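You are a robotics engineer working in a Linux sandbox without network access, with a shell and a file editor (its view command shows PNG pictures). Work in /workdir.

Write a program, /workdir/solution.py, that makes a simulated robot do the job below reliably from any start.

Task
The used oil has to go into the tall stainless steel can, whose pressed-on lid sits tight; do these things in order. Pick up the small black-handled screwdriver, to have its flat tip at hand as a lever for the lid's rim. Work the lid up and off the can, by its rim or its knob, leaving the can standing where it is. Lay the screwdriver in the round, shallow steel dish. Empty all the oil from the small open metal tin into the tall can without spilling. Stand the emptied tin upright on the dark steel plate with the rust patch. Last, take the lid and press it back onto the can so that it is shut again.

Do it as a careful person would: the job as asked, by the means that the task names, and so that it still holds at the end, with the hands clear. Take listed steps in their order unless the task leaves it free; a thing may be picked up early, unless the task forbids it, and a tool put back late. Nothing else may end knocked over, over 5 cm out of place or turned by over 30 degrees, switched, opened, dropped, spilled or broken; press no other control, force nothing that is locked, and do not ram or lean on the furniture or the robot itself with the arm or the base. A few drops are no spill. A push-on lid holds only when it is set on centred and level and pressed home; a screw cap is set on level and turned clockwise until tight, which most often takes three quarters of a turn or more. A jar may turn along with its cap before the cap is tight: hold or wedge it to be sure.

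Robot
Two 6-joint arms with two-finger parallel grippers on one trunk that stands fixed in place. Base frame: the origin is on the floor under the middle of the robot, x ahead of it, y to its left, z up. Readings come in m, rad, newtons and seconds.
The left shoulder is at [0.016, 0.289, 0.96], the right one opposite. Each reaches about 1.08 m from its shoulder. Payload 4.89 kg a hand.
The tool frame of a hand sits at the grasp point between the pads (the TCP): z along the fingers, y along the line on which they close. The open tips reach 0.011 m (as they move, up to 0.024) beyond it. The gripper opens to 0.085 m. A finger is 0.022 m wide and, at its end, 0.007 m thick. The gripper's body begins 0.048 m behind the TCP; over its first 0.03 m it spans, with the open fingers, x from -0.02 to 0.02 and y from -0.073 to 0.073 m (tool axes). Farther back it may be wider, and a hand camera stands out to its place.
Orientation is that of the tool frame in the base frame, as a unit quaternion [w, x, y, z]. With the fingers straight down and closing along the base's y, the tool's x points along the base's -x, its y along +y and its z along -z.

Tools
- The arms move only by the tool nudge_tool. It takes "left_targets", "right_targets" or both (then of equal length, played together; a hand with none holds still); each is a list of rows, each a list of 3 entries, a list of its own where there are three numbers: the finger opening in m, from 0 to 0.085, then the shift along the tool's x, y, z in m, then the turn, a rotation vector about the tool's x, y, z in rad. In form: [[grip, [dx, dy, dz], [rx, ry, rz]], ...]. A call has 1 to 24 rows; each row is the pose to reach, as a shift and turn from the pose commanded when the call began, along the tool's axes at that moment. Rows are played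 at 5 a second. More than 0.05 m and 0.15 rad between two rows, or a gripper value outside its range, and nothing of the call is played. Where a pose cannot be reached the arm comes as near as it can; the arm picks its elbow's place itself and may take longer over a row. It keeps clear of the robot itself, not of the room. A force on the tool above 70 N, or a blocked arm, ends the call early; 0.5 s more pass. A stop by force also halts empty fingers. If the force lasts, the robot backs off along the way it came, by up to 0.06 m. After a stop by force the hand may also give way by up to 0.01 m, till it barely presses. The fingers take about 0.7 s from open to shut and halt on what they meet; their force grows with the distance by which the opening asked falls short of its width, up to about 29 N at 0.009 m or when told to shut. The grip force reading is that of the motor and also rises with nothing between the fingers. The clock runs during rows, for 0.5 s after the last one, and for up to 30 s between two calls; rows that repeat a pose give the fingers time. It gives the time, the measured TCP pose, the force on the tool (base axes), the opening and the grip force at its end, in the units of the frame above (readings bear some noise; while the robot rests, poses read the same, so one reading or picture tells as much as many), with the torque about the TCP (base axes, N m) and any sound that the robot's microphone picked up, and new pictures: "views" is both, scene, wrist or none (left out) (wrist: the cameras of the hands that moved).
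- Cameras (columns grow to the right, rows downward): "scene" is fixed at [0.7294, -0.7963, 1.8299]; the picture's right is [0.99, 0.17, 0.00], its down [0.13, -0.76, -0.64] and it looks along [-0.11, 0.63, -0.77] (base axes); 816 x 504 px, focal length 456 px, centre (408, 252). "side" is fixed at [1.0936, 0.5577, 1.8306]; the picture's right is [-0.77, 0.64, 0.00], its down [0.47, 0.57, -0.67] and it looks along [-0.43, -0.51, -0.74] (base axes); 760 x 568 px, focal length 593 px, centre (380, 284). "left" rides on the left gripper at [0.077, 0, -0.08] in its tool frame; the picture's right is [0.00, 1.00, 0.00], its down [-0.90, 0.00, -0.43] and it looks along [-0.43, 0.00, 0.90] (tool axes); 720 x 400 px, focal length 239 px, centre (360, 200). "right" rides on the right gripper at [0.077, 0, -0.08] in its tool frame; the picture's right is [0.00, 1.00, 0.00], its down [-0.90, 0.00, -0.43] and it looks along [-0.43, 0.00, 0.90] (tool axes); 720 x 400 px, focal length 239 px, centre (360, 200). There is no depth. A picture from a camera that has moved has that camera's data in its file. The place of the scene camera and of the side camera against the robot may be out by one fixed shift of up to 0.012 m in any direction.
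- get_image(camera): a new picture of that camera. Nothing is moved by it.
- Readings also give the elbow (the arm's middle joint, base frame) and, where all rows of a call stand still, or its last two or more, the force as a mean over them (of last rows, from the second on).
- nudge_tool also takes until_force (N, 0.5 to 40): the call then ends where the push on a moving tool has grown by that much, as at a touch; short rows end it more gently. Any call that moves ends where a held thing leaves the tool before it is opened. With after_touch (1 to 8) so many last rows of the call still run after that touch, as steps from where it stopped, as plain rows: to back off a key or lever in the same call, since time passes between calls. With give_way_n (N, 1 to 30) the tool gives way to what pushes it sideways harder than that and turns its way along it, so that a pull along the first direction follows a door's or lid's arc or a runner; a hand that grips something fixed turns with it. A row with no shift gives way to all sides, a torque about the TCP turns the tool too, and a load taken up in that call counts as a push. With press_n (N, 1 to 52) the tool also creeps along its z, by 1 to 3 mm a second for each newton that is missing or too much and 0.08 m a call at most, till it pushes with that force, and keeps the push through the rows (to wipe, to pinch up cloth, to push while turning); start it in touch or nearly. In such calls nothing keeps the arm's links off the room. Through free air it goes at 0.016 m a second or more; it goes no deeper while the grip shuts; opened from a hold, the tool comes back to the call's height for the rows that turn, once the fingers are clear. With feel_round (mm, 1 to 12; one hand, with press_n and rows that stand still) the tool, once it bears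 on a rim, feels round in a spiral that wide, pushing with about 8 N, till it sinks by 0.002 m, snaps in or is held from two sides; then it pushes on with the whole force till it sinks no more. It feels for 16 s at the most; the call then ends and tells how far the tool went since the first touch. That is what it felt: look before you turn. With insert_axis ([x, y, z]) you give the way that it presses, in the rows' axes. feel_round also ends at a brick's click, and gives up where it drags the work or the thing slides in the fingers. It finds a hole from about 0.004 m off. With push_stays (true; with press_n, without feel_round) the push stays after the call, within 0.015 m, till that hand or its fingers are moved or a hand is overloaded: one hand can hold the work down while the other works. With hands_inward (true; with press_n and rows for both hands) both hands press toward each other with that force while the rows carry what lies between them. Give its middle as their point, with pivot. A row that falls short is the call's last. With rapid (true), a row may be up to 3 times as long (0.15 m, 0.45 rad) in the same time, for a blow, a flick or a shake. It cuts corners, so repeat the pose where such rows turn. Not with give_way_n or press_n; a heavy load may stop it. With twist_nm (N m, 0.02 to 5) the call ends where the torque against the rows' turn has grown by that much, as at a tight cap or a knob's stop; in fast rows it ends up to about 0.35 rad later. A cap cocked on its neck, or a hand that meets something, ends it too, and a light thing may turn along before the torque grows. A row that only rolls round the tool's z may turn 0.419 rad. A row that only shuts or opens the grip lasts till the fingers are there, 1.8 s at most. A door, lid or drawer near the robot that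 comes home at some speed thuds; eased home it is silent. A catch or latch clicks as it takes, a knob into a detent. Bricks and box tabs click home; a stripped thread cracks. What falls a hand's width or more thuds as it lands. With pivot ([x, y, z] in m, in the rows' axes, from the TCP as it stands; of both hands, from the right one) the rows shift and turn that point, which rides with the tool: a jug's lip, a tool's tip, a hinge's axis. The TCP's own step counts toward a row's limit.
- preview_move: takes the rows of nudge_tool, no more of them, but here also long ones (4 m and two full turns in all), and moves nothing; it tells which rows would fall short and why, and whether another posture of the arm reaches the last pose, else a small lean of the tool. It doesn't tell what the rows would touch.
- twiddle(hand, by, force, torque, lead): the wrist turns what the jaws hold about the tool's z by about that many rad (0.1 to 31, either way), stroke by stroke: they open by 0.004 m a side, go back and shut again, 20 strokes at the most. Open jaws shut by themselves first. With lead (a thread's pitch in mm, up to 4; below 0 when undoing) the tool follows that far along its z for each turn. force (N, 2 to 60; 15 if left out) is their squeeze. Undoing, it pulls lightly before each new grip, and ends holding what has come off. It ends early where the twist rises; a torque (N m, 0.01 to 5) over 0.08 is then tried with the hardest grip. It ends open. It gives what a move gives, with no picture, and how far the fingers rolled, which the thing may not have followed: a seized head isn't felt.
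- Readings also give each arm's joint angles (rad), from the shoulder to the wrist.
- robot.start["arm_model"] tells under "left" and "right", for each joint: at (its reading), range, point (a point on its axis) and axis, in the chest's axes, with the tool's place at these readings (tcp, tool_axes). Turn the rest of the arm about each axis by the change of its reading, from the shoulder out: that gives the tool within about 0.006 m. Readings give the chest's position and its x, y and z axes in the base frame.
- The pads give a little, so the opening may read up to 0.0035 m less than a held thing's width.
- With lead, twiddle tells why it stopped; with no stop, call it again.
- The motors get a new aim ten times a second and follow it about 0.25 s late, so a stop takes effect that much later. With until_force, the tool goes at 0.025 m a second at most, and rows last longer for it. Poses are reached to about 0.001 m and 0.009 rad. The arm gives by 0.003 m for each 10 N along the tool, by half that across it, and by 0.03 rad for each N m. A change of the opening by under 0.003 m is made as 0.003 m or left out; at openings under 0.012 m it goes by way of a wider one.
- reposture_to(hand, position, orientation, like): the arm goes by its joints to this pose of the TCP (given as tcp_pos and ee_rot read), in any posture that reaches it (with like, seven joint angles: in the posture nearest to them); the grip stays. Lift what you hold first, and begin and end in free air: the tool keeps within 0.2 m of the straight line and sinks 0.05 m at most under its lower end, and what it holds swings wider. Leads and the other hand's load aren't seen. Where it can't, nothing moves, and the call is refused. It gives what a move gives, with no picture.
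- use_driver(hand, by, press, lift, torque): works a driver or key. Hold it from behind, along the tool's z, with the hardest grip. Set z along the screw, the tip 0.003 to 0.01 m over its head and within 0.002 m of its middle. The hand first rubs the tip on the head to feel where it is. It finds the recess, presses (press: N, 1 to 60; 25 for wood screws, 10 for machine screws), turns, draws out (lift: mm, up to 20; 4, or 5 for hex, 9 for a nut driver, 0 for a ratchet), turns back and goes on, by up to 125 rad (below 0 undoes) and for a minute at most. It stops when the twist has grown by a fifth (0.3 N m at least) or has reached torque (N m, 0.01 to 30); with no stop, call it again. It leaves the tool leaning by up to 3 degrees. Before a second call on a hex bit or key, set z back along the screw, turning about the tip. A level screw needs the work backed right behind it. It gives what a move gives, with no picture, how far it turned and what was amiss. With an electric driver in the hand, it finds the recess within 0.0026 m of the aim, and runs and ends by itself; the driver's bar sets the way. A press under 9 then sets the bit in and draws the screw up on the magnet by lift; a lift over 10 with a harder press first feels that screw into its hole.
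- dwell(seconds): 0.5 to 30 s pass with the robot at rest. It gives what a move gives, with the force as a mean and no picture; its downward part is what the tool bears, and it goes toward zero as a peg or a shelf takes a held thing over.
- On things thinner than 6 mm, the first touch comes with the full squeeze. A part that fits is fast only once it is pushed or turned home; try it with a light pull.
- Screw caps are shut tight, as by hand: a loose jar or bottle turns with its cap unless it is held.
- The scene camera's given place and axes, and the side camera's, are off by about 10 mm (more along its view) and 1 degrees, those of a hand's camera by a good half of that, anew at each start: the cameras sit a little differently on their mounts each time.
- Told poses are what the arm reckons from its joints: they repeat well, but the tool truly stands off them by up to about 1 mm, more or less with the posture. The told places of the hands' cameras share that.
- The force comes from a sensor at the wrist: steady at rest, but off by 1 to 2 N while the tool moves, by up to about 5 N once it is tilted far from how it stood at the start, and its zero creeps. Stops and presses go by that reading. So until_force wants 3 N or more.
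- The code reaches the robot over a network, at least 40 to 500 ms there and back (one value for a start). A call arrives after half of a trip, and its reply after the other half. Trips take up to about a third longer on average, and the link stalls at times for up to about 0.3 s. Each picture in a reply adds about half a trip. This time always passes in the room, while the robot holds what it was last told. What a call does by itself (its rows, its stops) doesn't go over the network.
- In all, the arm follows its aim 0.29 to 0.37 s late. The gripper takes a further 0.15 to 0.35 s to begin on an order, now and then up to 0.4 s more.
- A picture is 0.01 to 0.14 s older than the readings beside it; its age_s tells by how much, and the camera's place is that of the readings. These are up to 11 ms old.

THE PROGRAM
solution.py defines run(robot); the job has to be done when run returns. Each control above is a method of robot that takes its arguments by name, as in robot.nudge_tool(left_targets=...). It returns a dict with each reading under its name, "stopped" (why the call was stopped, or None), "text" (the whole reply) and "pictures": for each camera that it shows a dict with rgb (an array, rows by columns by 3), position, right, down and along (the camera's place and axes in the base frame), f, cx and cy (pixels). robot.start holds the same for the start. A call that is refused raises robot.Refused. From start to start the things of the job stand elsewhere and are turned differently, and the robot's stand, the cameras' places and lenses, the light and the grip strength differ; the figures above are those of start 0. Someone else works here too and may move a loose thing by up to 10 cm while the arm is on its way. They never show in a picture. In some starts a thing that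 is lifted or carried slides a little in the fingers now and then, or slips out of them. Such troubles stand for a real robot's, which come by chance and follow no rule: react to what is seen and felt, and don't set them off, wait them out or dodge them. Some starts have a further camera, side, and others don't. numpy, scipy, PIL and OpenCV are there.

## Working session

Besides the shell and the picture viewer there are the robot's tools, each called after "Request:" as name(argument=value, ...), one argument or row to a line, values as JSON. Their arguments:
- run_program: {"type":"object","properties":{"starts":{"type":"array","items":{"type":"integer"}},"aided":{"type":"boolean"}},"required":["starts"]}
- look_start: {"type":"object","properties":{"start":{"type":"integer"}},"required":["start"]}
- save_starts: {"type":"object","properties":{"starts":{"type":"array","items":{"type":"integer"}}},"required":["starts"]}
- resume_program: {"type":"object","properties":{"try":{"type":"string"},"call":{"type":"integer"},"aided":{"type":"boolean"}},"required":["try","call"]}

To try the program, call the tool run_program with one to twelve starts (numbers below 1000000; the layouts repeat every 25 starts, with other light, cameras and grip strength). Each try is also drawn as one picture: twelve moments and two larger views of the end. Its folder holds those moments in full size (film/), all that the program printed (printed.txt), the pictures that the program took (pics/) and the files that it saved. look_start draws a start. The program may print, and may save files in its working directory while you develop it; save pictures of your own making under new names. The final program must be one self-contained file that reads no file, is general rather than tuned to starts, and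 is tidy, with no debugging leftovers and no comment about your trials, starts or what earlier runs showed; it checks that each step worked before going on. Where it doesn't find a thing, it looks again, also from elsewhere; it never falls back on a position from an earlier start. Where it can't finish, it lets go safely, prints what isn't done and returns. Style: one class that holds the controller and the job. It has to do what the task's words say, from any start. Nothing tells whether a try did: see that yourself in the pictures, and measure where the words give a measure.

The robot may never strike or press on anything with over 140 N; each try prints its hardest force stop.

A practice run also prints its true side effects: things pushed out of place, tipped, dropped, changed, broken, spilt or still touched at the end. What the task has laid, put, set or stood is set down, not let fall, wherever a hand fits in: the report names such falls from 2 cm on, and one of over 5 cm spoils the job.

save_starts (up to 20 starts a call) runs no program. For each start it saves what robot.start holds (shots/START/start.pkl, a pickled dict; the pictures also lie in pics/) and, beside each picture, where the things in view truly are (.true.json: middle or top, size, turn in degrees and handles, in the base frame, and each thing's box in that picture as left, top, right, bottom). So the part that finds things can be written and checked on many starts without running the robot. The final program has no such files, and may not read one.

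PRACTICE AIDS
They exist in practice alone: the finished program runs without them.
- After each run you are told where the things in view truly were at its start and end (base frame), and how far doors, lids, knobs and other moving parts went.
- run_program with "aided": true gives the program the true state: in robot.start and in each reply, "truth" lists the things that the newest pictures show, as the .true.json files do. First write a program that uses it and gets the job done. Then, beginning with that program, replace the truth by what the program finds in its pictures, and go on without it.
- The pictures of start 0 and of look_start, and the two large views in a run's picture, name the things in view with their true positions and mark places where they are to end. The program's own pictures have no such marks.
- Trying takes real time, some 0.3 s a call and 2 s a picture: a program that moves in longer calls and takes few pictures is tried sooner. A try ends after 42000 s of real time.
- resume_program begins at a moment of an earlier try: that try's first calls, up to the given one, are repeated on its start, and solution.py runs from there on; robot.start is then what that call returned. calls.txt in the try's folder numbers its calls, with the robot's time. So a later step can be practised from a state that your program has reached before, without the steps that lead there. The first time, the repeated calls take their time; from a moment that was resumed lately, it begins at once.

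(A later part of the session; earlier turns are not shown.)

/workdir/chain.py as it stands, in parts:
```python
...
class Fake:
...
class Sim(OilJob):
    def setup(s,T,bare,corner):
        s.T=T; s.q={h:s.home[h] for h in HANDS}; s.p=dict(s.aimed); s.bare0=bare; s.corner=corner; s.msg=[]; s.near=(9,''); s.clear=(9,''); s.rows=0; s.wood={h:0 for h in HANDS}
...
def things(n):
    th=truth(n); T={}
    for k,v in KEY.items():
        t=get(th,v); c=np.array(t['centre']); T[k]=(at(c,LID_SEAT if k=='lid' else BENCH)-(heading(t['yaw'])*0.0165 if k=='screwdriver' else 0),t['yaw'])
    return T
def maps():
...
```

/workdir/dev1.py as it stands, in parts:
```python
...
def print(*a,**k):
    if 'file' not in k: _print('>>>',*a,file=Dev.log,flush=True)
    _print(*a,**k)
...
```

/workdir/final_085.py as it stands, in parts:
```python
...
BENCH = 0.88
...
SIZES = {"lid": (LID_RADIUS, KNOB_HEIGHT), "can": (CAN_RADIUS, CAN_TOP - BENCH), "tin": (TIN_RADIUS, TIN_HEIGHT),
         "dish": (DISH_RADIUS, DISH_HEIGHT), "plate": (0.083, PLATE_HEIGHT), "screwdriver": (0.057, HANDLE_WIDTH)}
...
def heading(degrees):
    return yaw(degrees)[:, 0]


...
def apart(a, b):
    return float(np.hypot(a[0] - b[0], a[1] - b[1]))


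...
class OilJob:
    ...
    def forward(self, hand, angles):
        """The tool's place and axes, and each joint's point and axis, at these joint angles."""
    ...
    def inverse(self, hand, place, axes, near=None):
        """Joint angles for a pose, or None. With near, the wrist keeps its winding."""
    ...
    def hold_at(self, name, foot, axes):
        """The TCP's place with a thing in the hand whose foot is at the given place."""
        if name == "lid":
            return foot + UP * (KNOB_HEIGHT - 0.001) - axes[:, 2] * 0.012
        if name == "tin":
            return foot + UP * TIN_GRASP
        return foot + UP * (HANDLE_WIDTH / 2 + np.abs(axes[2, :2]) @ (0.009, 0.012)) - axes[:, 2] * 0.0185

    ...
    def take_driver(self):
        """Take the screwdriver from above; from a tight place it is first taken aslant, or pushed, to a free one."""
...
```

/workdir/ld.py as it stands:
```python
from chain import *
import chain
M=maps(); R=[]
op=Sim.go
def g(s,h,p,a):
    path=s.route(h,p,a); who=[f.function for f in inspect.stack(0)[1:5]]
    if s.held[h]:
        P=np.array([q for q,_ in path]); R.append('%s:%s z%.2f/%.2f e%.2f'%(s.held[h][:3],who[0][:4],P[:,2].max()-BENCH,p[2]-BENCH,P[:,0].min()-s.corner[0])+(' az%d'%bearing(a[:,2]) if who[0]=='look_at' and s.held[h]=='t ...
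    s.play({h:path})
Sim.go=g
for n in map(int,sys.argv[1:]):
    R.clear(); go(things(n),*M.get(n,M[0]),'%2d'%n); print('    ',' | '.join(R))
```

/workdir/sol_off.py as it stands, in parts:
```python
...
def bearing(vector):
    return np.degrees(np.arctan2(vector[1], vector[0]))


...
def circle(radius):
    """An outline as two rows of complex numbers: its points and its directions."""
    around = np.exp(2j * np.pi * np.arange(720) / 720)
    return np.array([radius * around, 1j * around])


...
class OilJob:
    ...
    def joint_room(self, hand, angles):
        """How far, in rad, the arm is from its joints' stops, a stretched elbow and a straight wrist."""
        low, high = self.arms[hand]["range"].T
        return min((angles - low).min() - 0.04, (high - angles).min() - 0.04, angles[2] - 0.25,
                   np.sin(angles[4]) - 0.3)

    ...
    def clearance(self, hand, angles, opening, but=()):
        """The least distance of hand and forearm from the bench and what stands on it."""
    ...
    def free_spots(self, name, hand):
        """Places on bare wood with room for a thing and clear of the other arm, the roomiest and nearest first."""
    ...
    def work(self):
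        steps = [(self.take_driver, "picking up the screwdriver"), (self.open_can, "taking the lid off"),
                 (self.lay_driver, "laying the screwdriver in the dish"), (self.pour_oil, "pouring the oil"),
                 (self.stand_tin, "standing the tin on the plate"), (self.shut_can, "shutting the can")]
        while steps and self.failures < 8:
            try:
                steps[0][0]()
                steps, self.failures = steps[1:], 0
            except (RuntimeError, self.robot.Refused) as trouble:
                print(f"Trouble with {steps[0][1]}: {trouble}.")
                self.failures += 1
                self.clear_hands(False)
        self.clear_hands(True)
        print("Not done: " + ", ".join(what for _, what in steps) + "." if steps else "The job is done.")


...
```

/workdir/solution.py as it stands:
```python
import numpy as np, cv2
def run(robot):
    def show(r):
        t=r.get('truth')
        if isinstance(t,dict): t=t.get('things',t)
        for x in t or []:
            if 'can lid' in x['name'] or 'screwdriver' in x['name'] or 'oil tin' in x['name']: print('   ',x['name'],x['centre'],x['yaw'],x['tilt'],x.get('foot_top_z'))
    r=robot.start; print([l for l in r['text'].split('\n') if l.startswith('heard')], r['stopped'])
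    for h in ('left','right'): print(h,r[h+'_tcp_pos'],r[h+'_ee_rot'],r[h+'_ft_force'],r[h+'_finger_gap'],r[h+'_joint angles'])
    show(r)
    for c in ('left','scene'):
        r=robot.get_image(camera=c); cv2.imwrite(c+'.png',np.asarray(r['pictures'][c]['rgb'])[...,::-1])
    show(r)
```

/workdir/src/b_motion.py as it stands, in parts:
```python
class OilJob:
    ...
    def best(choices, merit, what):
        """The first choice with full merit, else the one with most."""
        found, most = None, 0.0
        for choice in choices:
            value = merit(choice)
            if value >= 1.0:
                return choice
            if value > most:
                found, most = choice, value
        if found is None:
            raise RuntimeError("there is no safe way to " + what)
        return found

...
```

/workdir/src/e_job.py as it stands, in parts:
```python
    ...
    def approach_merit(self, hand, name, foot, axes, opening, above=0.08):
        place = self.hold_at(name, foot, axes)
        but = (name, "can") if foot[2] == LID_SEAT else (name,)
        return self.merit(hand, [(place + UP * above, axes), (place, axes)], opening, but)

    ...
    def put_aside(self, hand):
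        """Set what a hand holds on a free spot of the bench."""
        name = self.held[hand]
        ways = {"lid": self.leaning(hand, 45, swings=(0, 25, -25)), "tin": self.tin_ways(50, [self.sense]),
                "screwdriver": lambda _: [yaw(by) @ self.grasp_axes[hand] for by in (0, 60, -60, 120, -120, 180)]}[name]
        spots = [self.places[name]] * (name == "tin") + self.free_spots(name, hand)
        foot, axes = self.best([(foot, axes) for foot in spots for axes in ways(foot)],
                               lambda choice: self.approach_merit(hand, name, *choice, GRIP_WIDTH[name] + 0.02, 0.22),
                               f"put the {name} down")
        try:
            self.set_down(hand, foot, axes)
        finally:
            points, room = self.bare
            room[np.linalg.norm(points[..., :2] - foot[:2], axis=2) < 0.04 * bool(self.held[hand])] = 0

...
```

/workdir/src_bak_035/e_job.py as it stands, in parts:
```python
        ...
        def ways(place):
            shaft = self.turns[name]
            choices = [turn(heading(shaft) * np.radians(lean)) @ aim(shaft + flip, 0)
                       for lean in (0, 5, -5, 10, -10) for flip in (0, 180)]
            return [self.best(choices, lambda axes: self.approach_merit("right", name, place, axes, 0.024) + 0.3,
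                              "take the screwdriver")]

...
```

View /workdir/v/a.png

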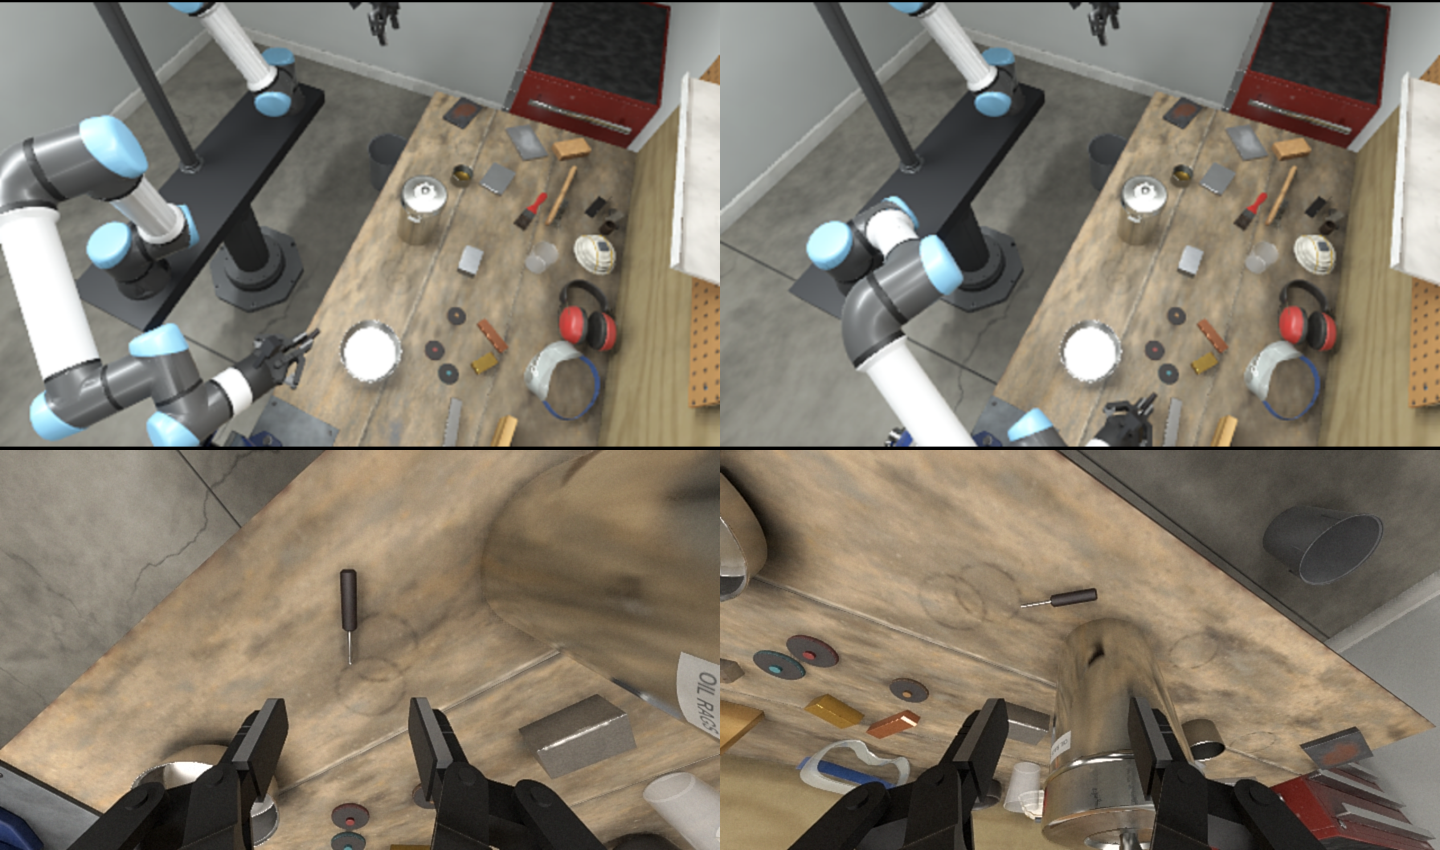

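```bash
cd /workdir && cp final_085.py solution.py && python3 ld.py 20 19 0 7 2>&1 | cut -c1-900; cat > aside.py <<'E'
from chain import *
M=maps(); R=[]
sd=Sim.set_down
def f(s,hand,foot,axes):
    if s.held[hand]=='screwdriver' and foot[2]==BENCH:
        q=s.inverse(hand,s.hold_at('screwdriver',foot,axes),axes); P=s.forward(hand,q)[2]
        R.append('spot(%.2f %.2f) lean %d wrist %s %s'%(foot[0],foot[1],np.degrees(np.arccos(-axes[2,2])),P[4].round(2),P[3].round(2)))
    return sd(s,hand,foot,axes)
Sim.set_down=f
for k in range(int(sys.argv[1]),int(sys.argv[2])):
    g=np.random.default_rng(k); n=k%24; T=things(n); bare,corner=M[n]
    while 1:
        h=T['can'][0]+heading(g.uniform(190,330))*g.uniform(0.07,0.105); a=g.uniform(0,360)
        ends=[h+heading(a)*t for t in np.linspace(-0.024,0.057,9)]
        if min(apart(e,T['can'][0]) for e in ends)>0.065 and all(min(apart(e,T[o][0]) for e in ends)>SIZES[o][0]+0.01 for o in('tin','dish')) and h[0]>corner[0]+0.03: break
    T['screwdriver']=(h,a); R.clear()
    s=Sim(Fake()); s.setup(T,bare,corner)
    try: s.take_driver(); r='ok'
    except RuntimeError as e: r=str(e)
    print(k,'can',T['can'][0][:2].round(2),r,R,list(dict.fromkeys(s.msg)),flush=True)
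E
(timeout 550 python3 aside.py 0 12 > /tmp/a1 & timeout 550 python3 aside.py 12 24 > /tmp/a2 & wait); cat /tmp/a1 /tmp/a2 | cut -c1-260
```

```text
20 rows 846 near 0.169 g clr 0.009 take left 2s | 
     scr:pry_ z0.27/0.27 e0.09 | scr:rest z0.22/0.22 e0.19 | lid:set_ z0.27/0.10 e0.09 | scr:look z0.22/0.16 e0.17 | scr:set_ z0.17/0.09 e0.17 | tin:look z0.27/0.27 e0.08 az-46 | tin:pour z0.27/0.25 e0.08 | tin:look z0.27/0.10 e0.09 az-49 | tin:set_ z0.17/0.08 e0.09 | lid:feel z0.27/0.26 e0.09
19 rows 834 near 0.169 g clr 0.009 take left 2s | 
     scr:pry_ z0.27/0.27 e0.09 | scr:rest z0.22/0.22 e0.19 | lid:set_ z0.27/0.10 e0.07 | scr:look z0.22/0.16 e0.18 | scr:set_ z0.17/0.09 e0.17 | tin:look z0.27/0.27 e0.08 az-59 | tin:pour z0.27/0.25 e0.08 | tin:look z0.27/0.10 e0.08 az-67 | tin:set_ z0.10/0.08 e0.08 | lid:feel z0.27/0.26 e0.07
 0 rows 800 near 0.169 g clr 0.009 take left 2s | 
     scr:pry_ z0.27/0.27 e0.05 | scr:rest z0.22/0.22 e0.19 | lid:set_ z0.27/0.10 e0.17 | scr:look z0.22/0.16 e0.11 | scr:set_ z0.17/0.09 e0.10 | tin:look z0.27/0.27 e0.08 az-47 | tin:pour z0.27/0.25 e0.11 | tin:look z0.27/0.10 e0.09 az-83 | tin:set_ z0.10/0.08 e0.09 | lid:feel z0.27/0.26 e0.17
 7 rows 811 near 0.169 g clr 0.009 take left 2s | 
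     scr:pry_ z0.27/0.27 e0.07 | scr:rest z0.22/0.22 e0.19 | lid:set_ z0.27/0.10 e0.14 | scr:look z0.22/0.16 e0.10 | scr:set_ z0.17/0.09 e0.09 | tin:look z0.27/0.27 e0.08 az-62 | tin:pour z0.27/0.25 e0.08 | tin:look z0.27/0.10 e0.09 az-83 | tin:set_ z0.10/0.08 e0.09 | lid:feel z0.27/0.26 e0.14
0 can [0.85 0.01] there is no safe way to get at the screwdriver [] []
1 can [0.69 0.02] there is no room to take the screwdriver well [] []
2 can [0.8 0.1] ok ['spot(0.68 -0.34) lean 63 wrist [ 0.44 -0.46  0.96] [ 0.38 -0.58  0.96]'] ['tight take the screwdriver 0.33']
3 can [0.71 0.01] there is no room to take the screwdriver well [] []
4 can [0.71 0.24] there is no safe way to get at the screwdriver [] []
5 can [ 0.65 -0.09] there is no safe way to get at the screwdriver [] []
6 can [0.73 0.11] ok ['spot(0.76 -0.10) lean 20 wrist [ 0.61 -0.18  1.11] [ 0.63 -0.31  1.11]'] []
7 can [ 0.74 -0.02] ok ['spot(0.78 -0.22) lean 20 wrist [ 0.69 -0.3   1.14] [ 0.69 -0.43  1.14]'] []
8 can [0.79 0.12] ok ['spot(0.76 -0.06) lean 49 wrist [ 0.75 -0.25  1.1 ] [ 0.76 -0.37  1.1 ]'] []
9 can [0.8  0.02] there is no safe way to get at the screwdriver [] []
10 can [0.8  0.16] there is no room to take the screwdriver well [] []
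11 can [ 0.74 -0.02] there is no room to take the screwdriver well [] []
12 can [ 0.79 -0.  ] ok ['spot(0.70 -0.34) lean 51 wrist [ 0.44 -0.28  0.98] [ 0.44 -0.41  0.98]'] ['tight take the screwdriver 0.34']
13 can [ 0.77 -0.01] ok ['spot(0.78 -0.20) lean 20 wrist [ 0.71 -0.28  1.15] [ 0.71 -0.41  1.15]'] []
14 can [0.88 0.04] ok ['spot(0.74 -0.10) lean 51 wrist [ 0.63 -0.3   1.05] [ 0.62 -0.43  1.05]'] []
15 can [ 0.78 -0.04] there is no room to take the screwdriver well [] []
16 can [0.72 0.07] there is no room to take the screwdriver well [] []
17 can [ 0.77 -0.03] there is no room to take the screwdriver well [] []
18 can [0.76 0.04] ok ['spot(0.64 -0.12) lean 22 wrist [ 0.48 -0.21  1.1 ] [ 0.5  -0.34  1.1 ]'] []
19 can [0.75 0.03] ok ['spot(0.66 -0.44) lean 62 wrist [ 0.53 -0.61  1.07] [ 0.45 -0.71  1.07]'] ['tight take the screwdriver 0.41']
20 can [0.78 0.07] there is no room to take the screwdriver well [] []
21 can [0.81 0.12] ok ['spot(0.72 -0.02) lean 20 wrist [ 0.6  -0.13  1.12] [ 0.64 -0.25  1.12]'] []
22 can [ 0.82 -0.13] there is no room to take the screwdriver well [] []
23 can [ 0.79 -0.  ] ok ['spot(0.72 -0.18) lean 51 wrist [ 0.53 -0.34  1.01] [ 0.51 -0.47  1.01]'] []
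```

```bash
cd /workdir && python3 - <<'E'
p='src/b_motion.py'; s=open(p).read()
old='''        """The first choice with full merit, else the one with most."""
'''
new='''        """The first choice with full merit, else the one with most; a later one has to be clearly better."""
'''
assert old in s; s=s.replace(old,new)
old='''            if value > most:
'''
new='''            if value > 1.1 * most:
'''
assert old in s; s=s.replace(old,new); open(p,'w').write(s)
p='src/e_job.py'; s=open(p).read()
old='''        """Set what a hand holds on a free spot of the bench."""
'''
new='''        """Set what a hand holds on a free spot, with the wrist away from the vice at the bench's right end."""
'''
assert old in s; s=s.replace(old,new)
old='''        foot, axes = self.best([(foot, axes) for foot in spots for axes in ways(foot)],
                               lambda choice: self.approach_merit(hand, name, *choice, GRIP_WIDTH[name] + 0.02, 0.22),
                               f"put the {name} down")
'''
new='''        foot, axes = self.best(
            [(foot, axes) for foot in spots for axes in ways(foot) if foot[1] - 0.28 * max(axes[1, 2], 0) > -0.42],
            lambda choice: self.approach_merit(hand, name, *choice, GRIP_WIDTH[name] + 0.02, 0.22),
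            f"put the {name} down")
'''
assert old in s; s=s.replace(old,new); open(p,'w').write(s)
p='aside.py'; s=open(p).read()
s=s.replace("Sim.set_down=f\n","""Sim.set_down=f
nd=Sim.nudge_driver
def f2(s,*a):
    nd(s,*a); s.T['screwdriver']=(s.places['screwdriver'],s.T['screwdriver'][1]); R.append('shove')
Sim.nudge_driver=f2
""").replace("print(k,'can',T['can'][0][:2].round(2),r,","print(k,'can',T['can'][0][:2].round(2),(h-T['can'][0])[:2].round(3),round(a),'edge %.2f'%corner[0],r,")
open(p,'w').write(s)
E
(timeout 550 python3 aside.py 0 24 > /tmp/a1 & timeout 550 python3 aside.py 24 48 > /tmp/a2 & wait); cat /tmp/a1 /tmp/a2 | cut -c1-230
```

```text
0 can [0.85 0.01] [ 0.013 -0.078] 15 edge 0.65 there is no safe way to get at the screwdriver [] []
1 can [0.69 0.02] [ 0.049 -0.068] 198 edge 0.55 ok ['shove', 'spot(0.64 -0.36) lean 34 wrist [ 0.41 -0.38  1.05] [ 0.38 -0.5   1.05]'] []
2 can [0.8 0.1] [-0.055 -0.058] 293 edge 0.60 ok ['spot(0.70 -0.06) lean 63 wrist [ 0.67 -0.28  1.06] [ 0.67 -0.41  1.06]'] ['tight take the screwdriver 0.33']
3 can [0.71 0.01] [-0.073 -0.029] 288 edge 0.55 ok ['shove'] []
4 can [0.71 0.24] [ 0.069 -0.054] 351 edge 0.55 there is no safe way to get at the screwdriver [] []
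5 can [ 0.65 -0.09] [ 0.053 -0.083] 186 edge 0.55 there is no safe way to get at the screwdriver [] []
6 can [0.73 0.11] [-0.048 -0.093] 228 edge 0.60 ok ['spot(0.76 -0.10) lean 20 wrist [ 0.61 -0.18  1.11] [ 0.63 -0.31  1.11]'] []
7 can [ 0.74 -0.02] [ 0.013 -0.101] 279 edge 0.60 ok ['spot(0.78 -0.22) lean 20 wrist [ 0.69 -0.3   1.14] [ 0.69 -0.43  1.14]'] []
8 can [0.79 0.12] [-0.059 -0.086] 115 edge 0.55 ok ['spot(0.76 -0.06) lean 49 wrist [ 0.75 -0.25  1.1 ] [ 0.76 -0.37  1.1 ]'] []
9 can [0.8  0.02] [ 0.053 -0.06 ] 217 edge 0.60 there is no safe way to get at the screwdriver [] []
10 can [0.8  0.16] [ 0.028 -0.095] 153 edge 0.60 ok ['shove', 'shove'] ['tight take the screwdriver 0.47']
11 can [ 0.74 -0.02] [ 0.01  -0.082] 184 edge 0.60 ok ['shove'] ['tight take the screwdriver 0.24']
12 can [ 0.79 -0.  ] [-0.072 -0.033] 150 edge 0.60 ok ['spot(0.70 -0.34) lean 51 wrist [ 0.44 -0.28  0.98] [ 0.44 -0.41  0.98]'] ['tight take the screwdriver 0.34']
13 can [ 0.77 -0.01] [ 0.066 -0.075] 292 edge 0.60 ok ['spot(0.78 -0.20) lean 20 wrist [ 0.71 -0.28  1.15] [ 0.71 -0.41  1.15]'] []
14 can [0.88 0.04] [ 0.049 -0.067] 253 edge 0.65 ok ['spot(0.74 -0.10) lean 50 wrist [ 0.61 -0.3   1.04] [ 0.61 -0.42  1.04]'] []
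15 can [ 0.78 -0.04] [ 0.029 -0.077] 165 edge 0.60 ok ['shove', 'shove'] []
16 can [0.72 0.07] [-0.001 -0.085] 34 edge 0.55 there is no safe way to get at the screwdriver ['shove'] []
17 can [ 0.77 -0.03] [ 0.047 -0.059] 201 edge 0.55 ok ['shove', 'spot(0.62 -0.20) lean 38 wrist [ 0.41 -0.3   1.05] [ 0.41 -0.43  1.05]'] []
18 can [0.76 0.04] [-0.097 -0.038] 203 edge 0.55 ok ['spot(0.64 -0.12) lean 22 wrist [ 0.48 -0.21  1.1 ] [ 0.5  -0.34  1.1 ]'] []
19 can [0.75 0.03] [-0.077 -0.026] 259 edge 0.60 there is no safe way to put the screwdriver down [] ['tight take the screwdriver 0.41']
20 can [0.78 0.07] [-0.01  -0.084] 26 edge 0.60 there is no safe way to get at the screwdriver ['shove'] []
21 can [0.81 0.12] [ 0.045 -0.079] 256 edge 0.65 ok ['spot(0.72 -0.02) lean 20 wrist [ 0.6  -0.13  1.12] [ 0.64 -0.25  1.12]'] []
22 can [ 0.82 -0.13] [ 0.017 -0.084] 356 edge 0.60 ok ['shove'] []
23 can [ 0.79 -0.  ] [ 0.027 -0.088] 46 edge 0.60 ok ['spot(0.72 -0.18) lean 51 wrist [ 0.53 -0.34  1.01] [ 0.51 -0.47  1.01]'] []
24 can [0.85 0.01] [-0.014 -0.089] 205 edge 0.65 ok ['spot(0.82 -0.18) lean 50 wrist [ 0.56 -0.24  0.98] [ 0.57 -0.37  0.98]'] []
25 can [0.69 0.02] [ 0.083 -0.051] 44 edge 0.55 ok ['shove', 'spot(0.64 -0.36) lean 25 wrist [ 0.45 -0.38  1.09] [ 0.41 -0.5   1.09]'] ['UNREACH end nudge_driver right', 'off-path nudge_driver right 1', 'off-path look_at right 17'
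26 can [0.8 0.1] [ 0.033 -0.093] 197 edge 0.60 ok ['spot(0.70 -0.06) lean 51 wrist [ 0.6  -0.27  1.05] [ 0.61 -0.4   1.05]'] ['tight take the screwdriver 0.11']
27 can [0.71 0.01] [ 0.025 -0.077] 44 edge 0.55 there is no safe way to get at the screwdriver ['shove'] []
28 can [0.71 0.24] [ 0.064 -0.078] 276 edge 0.55 ok ['spot(0.62 -0.14) lean 20 wrist [ 0.53 -0.24  1.13] [ 0.54 -0.37  1.13]'] []
29 can [ 0.65 -0.09] [-0.035 -0.076] 8 edge 0.55 there is no room to take the screwdriver well ['shove', 'shove', 'shove'] ['tight get at the screwdriver 0.28', 'tight get at the screwdriver 0.35']
30 can [0.73 0.11] [ 0.005 -0.097] 312 edge 0.60 ok ['spot(0.76 -0.10) lean 20 wrist [ 0.64 -0.2   1.12] [ 0.65 -0.33  1.12]'] []
31 can [ 0.74 -0.02] [ 0.052 -0.05 ] 242 edge 0.60 there is no safe way to get at the screwdriver [] []
32 can [0.79 0.12] [-0.076 -0.048] 136 edge 0.55 ok ['spot(0.76 -0.40) lean 62 wrist [ 0.76 -0.19  1.08] [ 0.78 -0.32  1.08]'] []
33 can [0.8  0.02] [-0.028 -0.086] 327 edge 0.60 ok ['spot(0.68 -0.18) lean 38 wrist [ 0.68 -0.31  1.14] [ 0.68 -0.43  1.14]'] []
34 can [0.8  0.16] [-0.099 -0.018] 87 edge 0.60 ok ['spot(0.68 0.02) lean 51 wrist [ 0.54 -0.19  1.01] [ 0.56 -0.32  1.01]'] []
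35 can [ 0.74 -0.02] [-0.046 -0.072] 337 edge 0.60 ok ['shove', 'spot(0.84 -0.18) lean 22 wrist [ 0.71 -0.28  1.12] [ 0.71 -0.4   1.12]'] []
36 can [ 0.79 -0.  ] [-0.069 -0.048] 322 edge 0.60 ok ['shove', 'spot(0.70 -0.34) lean 36 wrist [ 0.66 -0.21  1.14] [ 0.68 -0.34  1.14]'] []
37 can [ 0.77 -0.01] [ 0.03  -0.088] 25 edge 0.60 there is no safe way to get at the screwdriver ['shove'] []
38 can [0.88 0.04] [ 0.016 -0.101] 14 edge 0.65 ok ['spot(0.74 -0.10) lean 51 wrist [ 0.63 -0.3   1.05] [ 0.63 -0.43  1.05]'] ['tight take the screwdriver 0.15']
39 can [ 0.78 -0.04] [-0.054 -0.072] 285 edge 0.60 ok ['spot(0.70 -0.22) lean 34 wrist [ 0.64 -0.35  1.13] [ 0.63 -0.48  1.13]'] []
40 can [0.72 0.07] [ 0.036 -0.087] 339 edge 0.55 ok ['spot(0.64 -0.22) lean 22 wrist [ 0.61 -0.29  1.16] [ 0.61 -0.42  1.16]'] []
41 can [ 0.77 -0.03] [ 0.078 -0.058] 45 edge 0.55 there is no safe way to get at the screwdriver [] []
42 can [0.76 0.04] [ 0.022 -0.07 ] 351 edge 0.55 there is no room to take the screwdriver well ['shove', 'shove', 'shove'] []
43 can [0.75 0.03] [ 0.014 -0.07 ] 7 edge 0.60 ok ['shove'] ['tight take the screwdriver 0.35']
44 can [0.78 0.07] [-0.07  -0.036] 146 edge 0.60 ok ['spot(0.66 -0.38) lean 63 wrist [ 0.55 -0.17  1.04] [ 0.58 -0.29  1.04]'] ['tight take the screwdriver 0.31', 'tight put the screwdriver down 0.41']
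45 can [0.81 0.12] [ 0.049 -0.073] 281 edge 0.65 ok ['spot(0.72 -0.02) lean 35 wrist [ 0.65 -0.18  1.11] [ 0.67 -0.31  1.11]'] []
46 can [ 0.82 -0.13] [ 0.013 -0.102] 31 edge 0.60 ok ['spot(0.66 -0.20) lean 50 wrist [ 0.42 -0.3   0.99] [ 0.41 -0.43  0.99]'] []
47 can [ 0.79 -0.  ] [ 0.039 -0.088] 167 edge 0.60 ok ['spot(0.72 -0.18) lean 25 wrist [ 0.58 -0.29  1.11] [ 0.58 -0.41  1.11]'] ['tight take the screwdriver 0.18']
```

```bash
cd /workdir && cat > dbg2.py <<'E'
from chain import *
M=maps(); k=19
g=np.random.default_rng(k); n=k%24; T=things(n); bare,corner=M[n]
T['screwdriver']=(T['can'][0]+[-0.077,-0.026,0],259)
s=Sim(Fake()); s.setup(T,bare,corner)
try: s.take_driver()
except RuntimeError as e: print(e)
print({k:v.round(2) for k,v in s.places.items()},corner)
ax=s.grasp_axes['right']; print(ax.round(2), bearing(ax[:,2]))
sp=s.free_spots('screwdriver','right'); print(len(sp))
for foot in sp[:16]:
    row=[]
    for by in range(-180,180,30):
        a=yaw(by)@ax; p=s.hold_at('screwdriver',foot,a); q=s.inverse('right',p,a)
        row.append('  -  /  -  ' if q is None else '%5.2f/%5.2f'%(s.joint_room('right',q)/0.15,s.clearance('right',q,0.033,('screwdriver',))/0.025))
    print(foot[:2].round(2),*row)
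print([round(bearing((yaw(by)@ax)[:,2])) for by in range(-180,180,30)])
E
python3 dbg2.py
```

```text
there is no safe way to put the screwdriver down
{'lid': array([0.75, 0.03, 1.04]), 'can': array([0.75, 0.03, 0.88]), 'tin': array([0.82, 0.27, 0.88]), 'dish': array([ 0.78, -0.36,  0.88]), 'plate': array([0.73, 0.57, 0.88]), 'screwdriver': array([0.67, 0.01, 0.88])} [0.6   0.636 0.884]
[[-0.06  0.97  0.25]
 [ 0.49 -0.19  0.85]
 [ 0.87  0.17 -0.46]] 73.72481546790804
8
[ 0.86 -0.12]   -  /  -     -  /  -    1.55/-2.48  0.09/-0.59  0.63/-0.79  3.19/-0.50  1.31/-0.39  1.57/ 0.57   -  /  -     -  /  -     -  /  -     -  /  -  
[ 0.66 -0.44]  1.80/-0.51  1.15/-0.56  0.99/-0.40  0.34/-0.79  2.86/-0.46  1.17/ 0.57  1.75/ 0.57  3.21/ 0.57  4.27/ 0.16  2.22/-0.18  2.42/-0.70  3.29/-0.88
[ 0.84 -0.1 ]   -  /  -     -  /  -    1.46/-1.88  0.26/-0.56  0.51/-0.79  3.04/-0.53  1.37/-0.29  1.50/ 0.57   -  /  -     -  /  -     -  /  -     -  /  -  
[ 0.86 -0.16]   -  /  -    1.27/-2.72  1.69/-2.48   -  /  -    0.83/-0.79  3.09/-0.43  1.21/-0.38  1.70/ 0.57   -  /  -     -  /  -     -  /  -     -  /  -  
[ 0.86 -0.2 ]   -  /  -    1.20/-2.72  1.85/-1.64   -  /  -    1.04/-0.78  2.86/-0.94  1.14/-0.89  1.85/-0.02   -  /  -     -  /  -     -  /  -     -  /  -  
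[ 0.94 -0.42]   -  /  -    1.18/ 0.29  1.08/-1.95   -  /  -    2.22/-0.67  1.86/ 0.30  1.19/ 0.57   -  /  -     -  /  -     -  /  -     -  /  -     -  /  -  
[ 0.96 -0.44]   -  /  -    1.22/ 0.05  0.93/-1.89   -  /  -    2.30/-0.66  1.81/ 0.40  1.21/ 0.57   -  /  -     -  /  -     -  /  -     -  /  -     -  /  -  
[ 0.86 -0.58]  1.30/ 0.57  1.64/-1.01   -  /  -    0.81/-0.79  3.09/-0.43  1.21/ 0.57  1.71/ 0.57   -  /  -     -  /  -     -  /  -     -  /  -     -  /  -  
[-106, -76, -46, -16, 14, 44, 74, 104, 134, 164, -166, -136]
```

```bash
cd /workdir && cat > dbg3.py <<'E'
from chain import *
M=maps(); ims=[]
for n in range(24):
    (pts,room),corner=M[n]; T=things(n)
    im=cv2.cvtColor((np.where(room>0,90+np.clip(room,0,0.062)/0.062*100,0)).astype('u1'),cv2.COLOR_GRAY2BGR); im[room>0.062]=(0,255,0)
    for k,(p,a) in T.items():
        c=((p-pts[0,0])[:2]/0.004).astype(int); cv2.circle(im,(int(c[1]),int(c[0])),int(SIZES[k][0]/0.004),(0,0,255) if k=='screwdriver' else (255,128,0),1)
    im=np.ascontiguousarray(im[::-1,::-1]); cv2.putText(im,str(n),(2,148),0,0.5,(0,255,255),1); ims.append(np.pad(im,((2,2),(2,2),(0,0)),constant_values=255))
cv2.imwrite('v/a.png',np.vstack([np.hstack(ims[i:i+4]) for i in range(0,24,4)]))
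E
python3 dbg3.py
```

```text
(no output)
```

View /workdir/v/a.png

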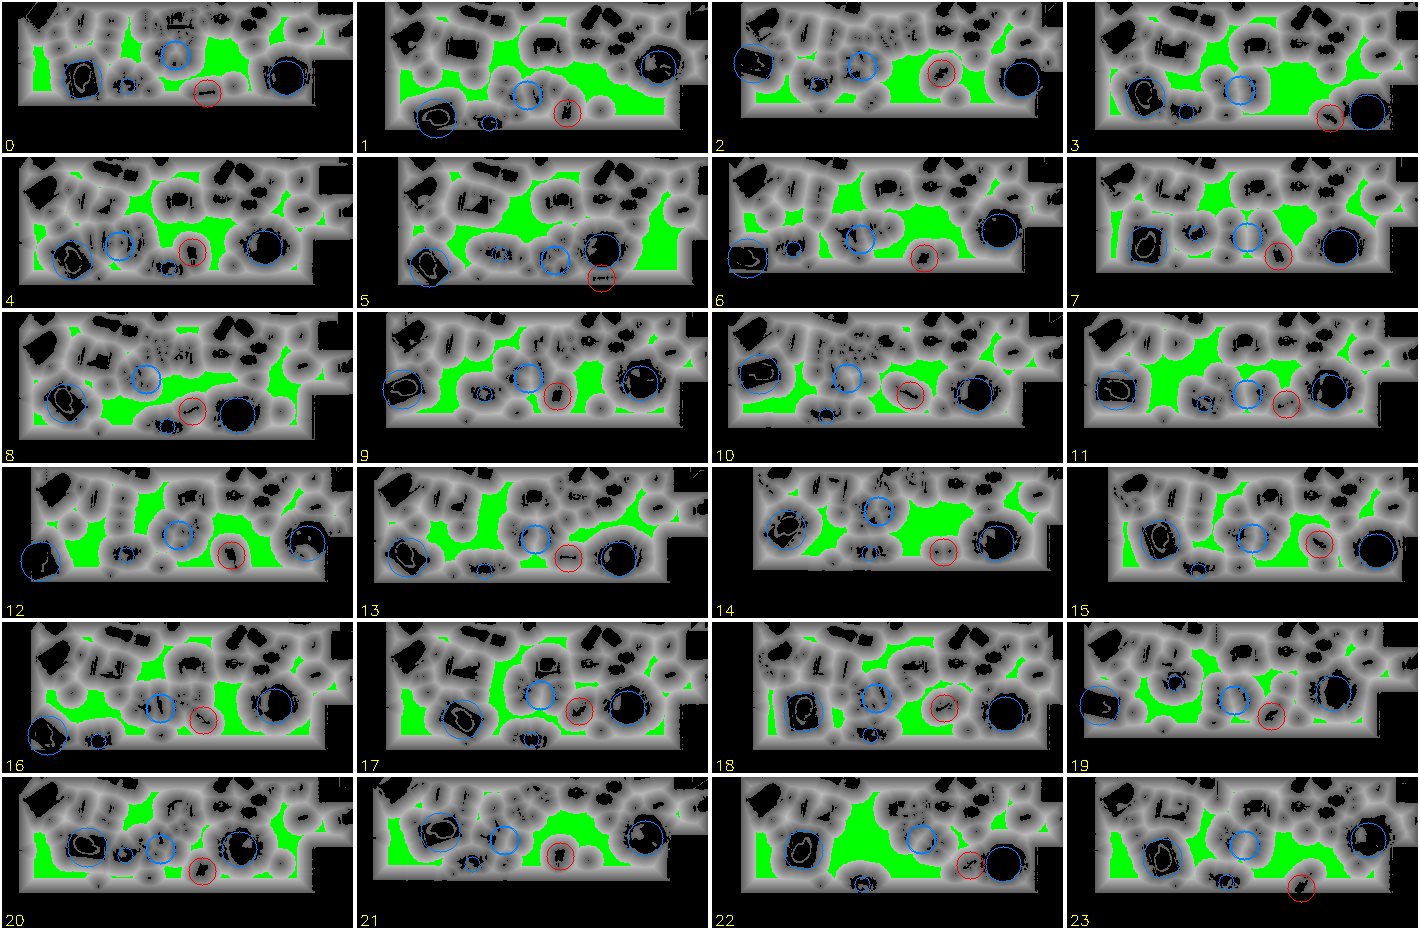

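```bash
cd /workdir && for f in runs/0[3-8]*/printed.txt; do grep -h "^Trouble" $f | sort -u | sed "s|$| @${f:5:12}|"; done | sed 's/Trouble with //; s/stopped in row [0-9]*/stopped/' | awk -F' @' '{c[$1]++; w[$1]=w[$1]" "$2} END{for(k in c) print c[k],k,"::",substr(w[k],1,150)}' | sort -rn | sed 's/_start/_/g' | cut -c1-230 | head -30; ls runs/0[3-8]*/printed.txt | wc -l
```

```text
15 picking up the screwdriver: the fingers missed the screwdriver. ::  035_16/ 035_18/ 035_3/p 039_20/ 039_21/ 039_22/ 041_48/ 052_120 052_122 080_61/ 082_132 082_st
13 taking the lid off: the screwdriver slipped out of the right hand. ::  035_20/ 041_46/ 041_47/ 041_49/ 052_121 052_123 053_120 064_120 077_126 081_127 082_139 086_st
11 standing the tin on the plate: the tin slipped out of the left hand. ::  031_12/ 039_20/ 040_44/ 041_45/ 041_46/ 041_47/ 041_50/ 045_53/ 045_60/ 064_120 086_145
11 shutting the can: the lid slipped out of the left hand. ::  040_21/ 041_46/ 041_47/ 045_53/ 045_61/ 052_116 053_116 053_120 053_123 086_146 086_148
7 taking the lid off: the lid slipped out of the left hand. ::  031_12/ 041_46/ 041_48/ 041_49/ 041_50/ 082_132 086_148
7 laying the screwdriver in the dish: the screwdriver slipped out of the right hand. ::  035_19/ 035_21/ 040_44/ 041_45/ 041_46/ 041_49/ 045_59/
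5 taking the lid off: the lid is still fast. ::  031_10/ 031_14/ 031_7/p 065_136 077_126
5 pouring the oil: the tin slipped out of the left hand. ::  030_100 045_60/ 052_114 080_61/ 086_144
3 shutting the can: the lid did not go home. ::  040_41/ 041_46/ 052_116
2 taking the lid off: there is no safe way to look at the lid. ::  031_14/ 039_22/
2 taking the lid off: the lid seems to have been moved. ::  041_48/ 082_132
2 taking the lid off: the lid did not come to rest where it should. ::  039_5/p 082_132
2 taking the lid off: the fingers missed the screwdriver. ::  031_7/p 077_126
2 taking the lid off: the fingers missed the lid. ::  041_48/ 082_132
2 standing the tin on the plate: the tin did not come to rest where it should. ::  039_21/ 045_53/
2 laying the screwdriver in the dish: there is no safe way to take the screwdriver. ::  031_1/p 035_19/
2 laying the screwdriver in the dish: the screwdriver is not to be seen. ::  035_19/ 041_49/
2 laying the screwdriver in the dish: the screwdriver is not in the dish. ::  031_2/p 031_3/p
2 laying the screwdriver in the dish: the fingers missed the screwdriver. ::  031_2/p 031_3/p
2 laying the screwdriver in the dish: stopped (right hand): the force on the tool passed its limit at 70 N (the readings are from after the stop); the commanded pose is now the measured one. ::  031_2/p 031_2/p
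1 taking the lid off: there is no safe way to take the screwdriver. ::  035_20/
1 taking the lid off: there is no safe way to put the lid down. ::  039_5/p
1 taking the lid off: there is no safe way to look at the screwdriver. ::  052_123
1 taking the lid off: the screwdriver is not to be seen. ::  052_123
1 taking the lid off: the right hand did not get where it was sent. ::  082_139
1 taking the lid off: the lid is not to be seen. ::  082_132
1 taking the lid off: the blade did not find the lid. ::  031_7/p
1 standing the tin on the plate: there is no safe way to look at the tin. ::  086_145
1 standing the tin on the plate: the tin is not to be seen. ::  086_145
1 shutting the can: the lid did not come to rest where it should. ::  052_116
172
```

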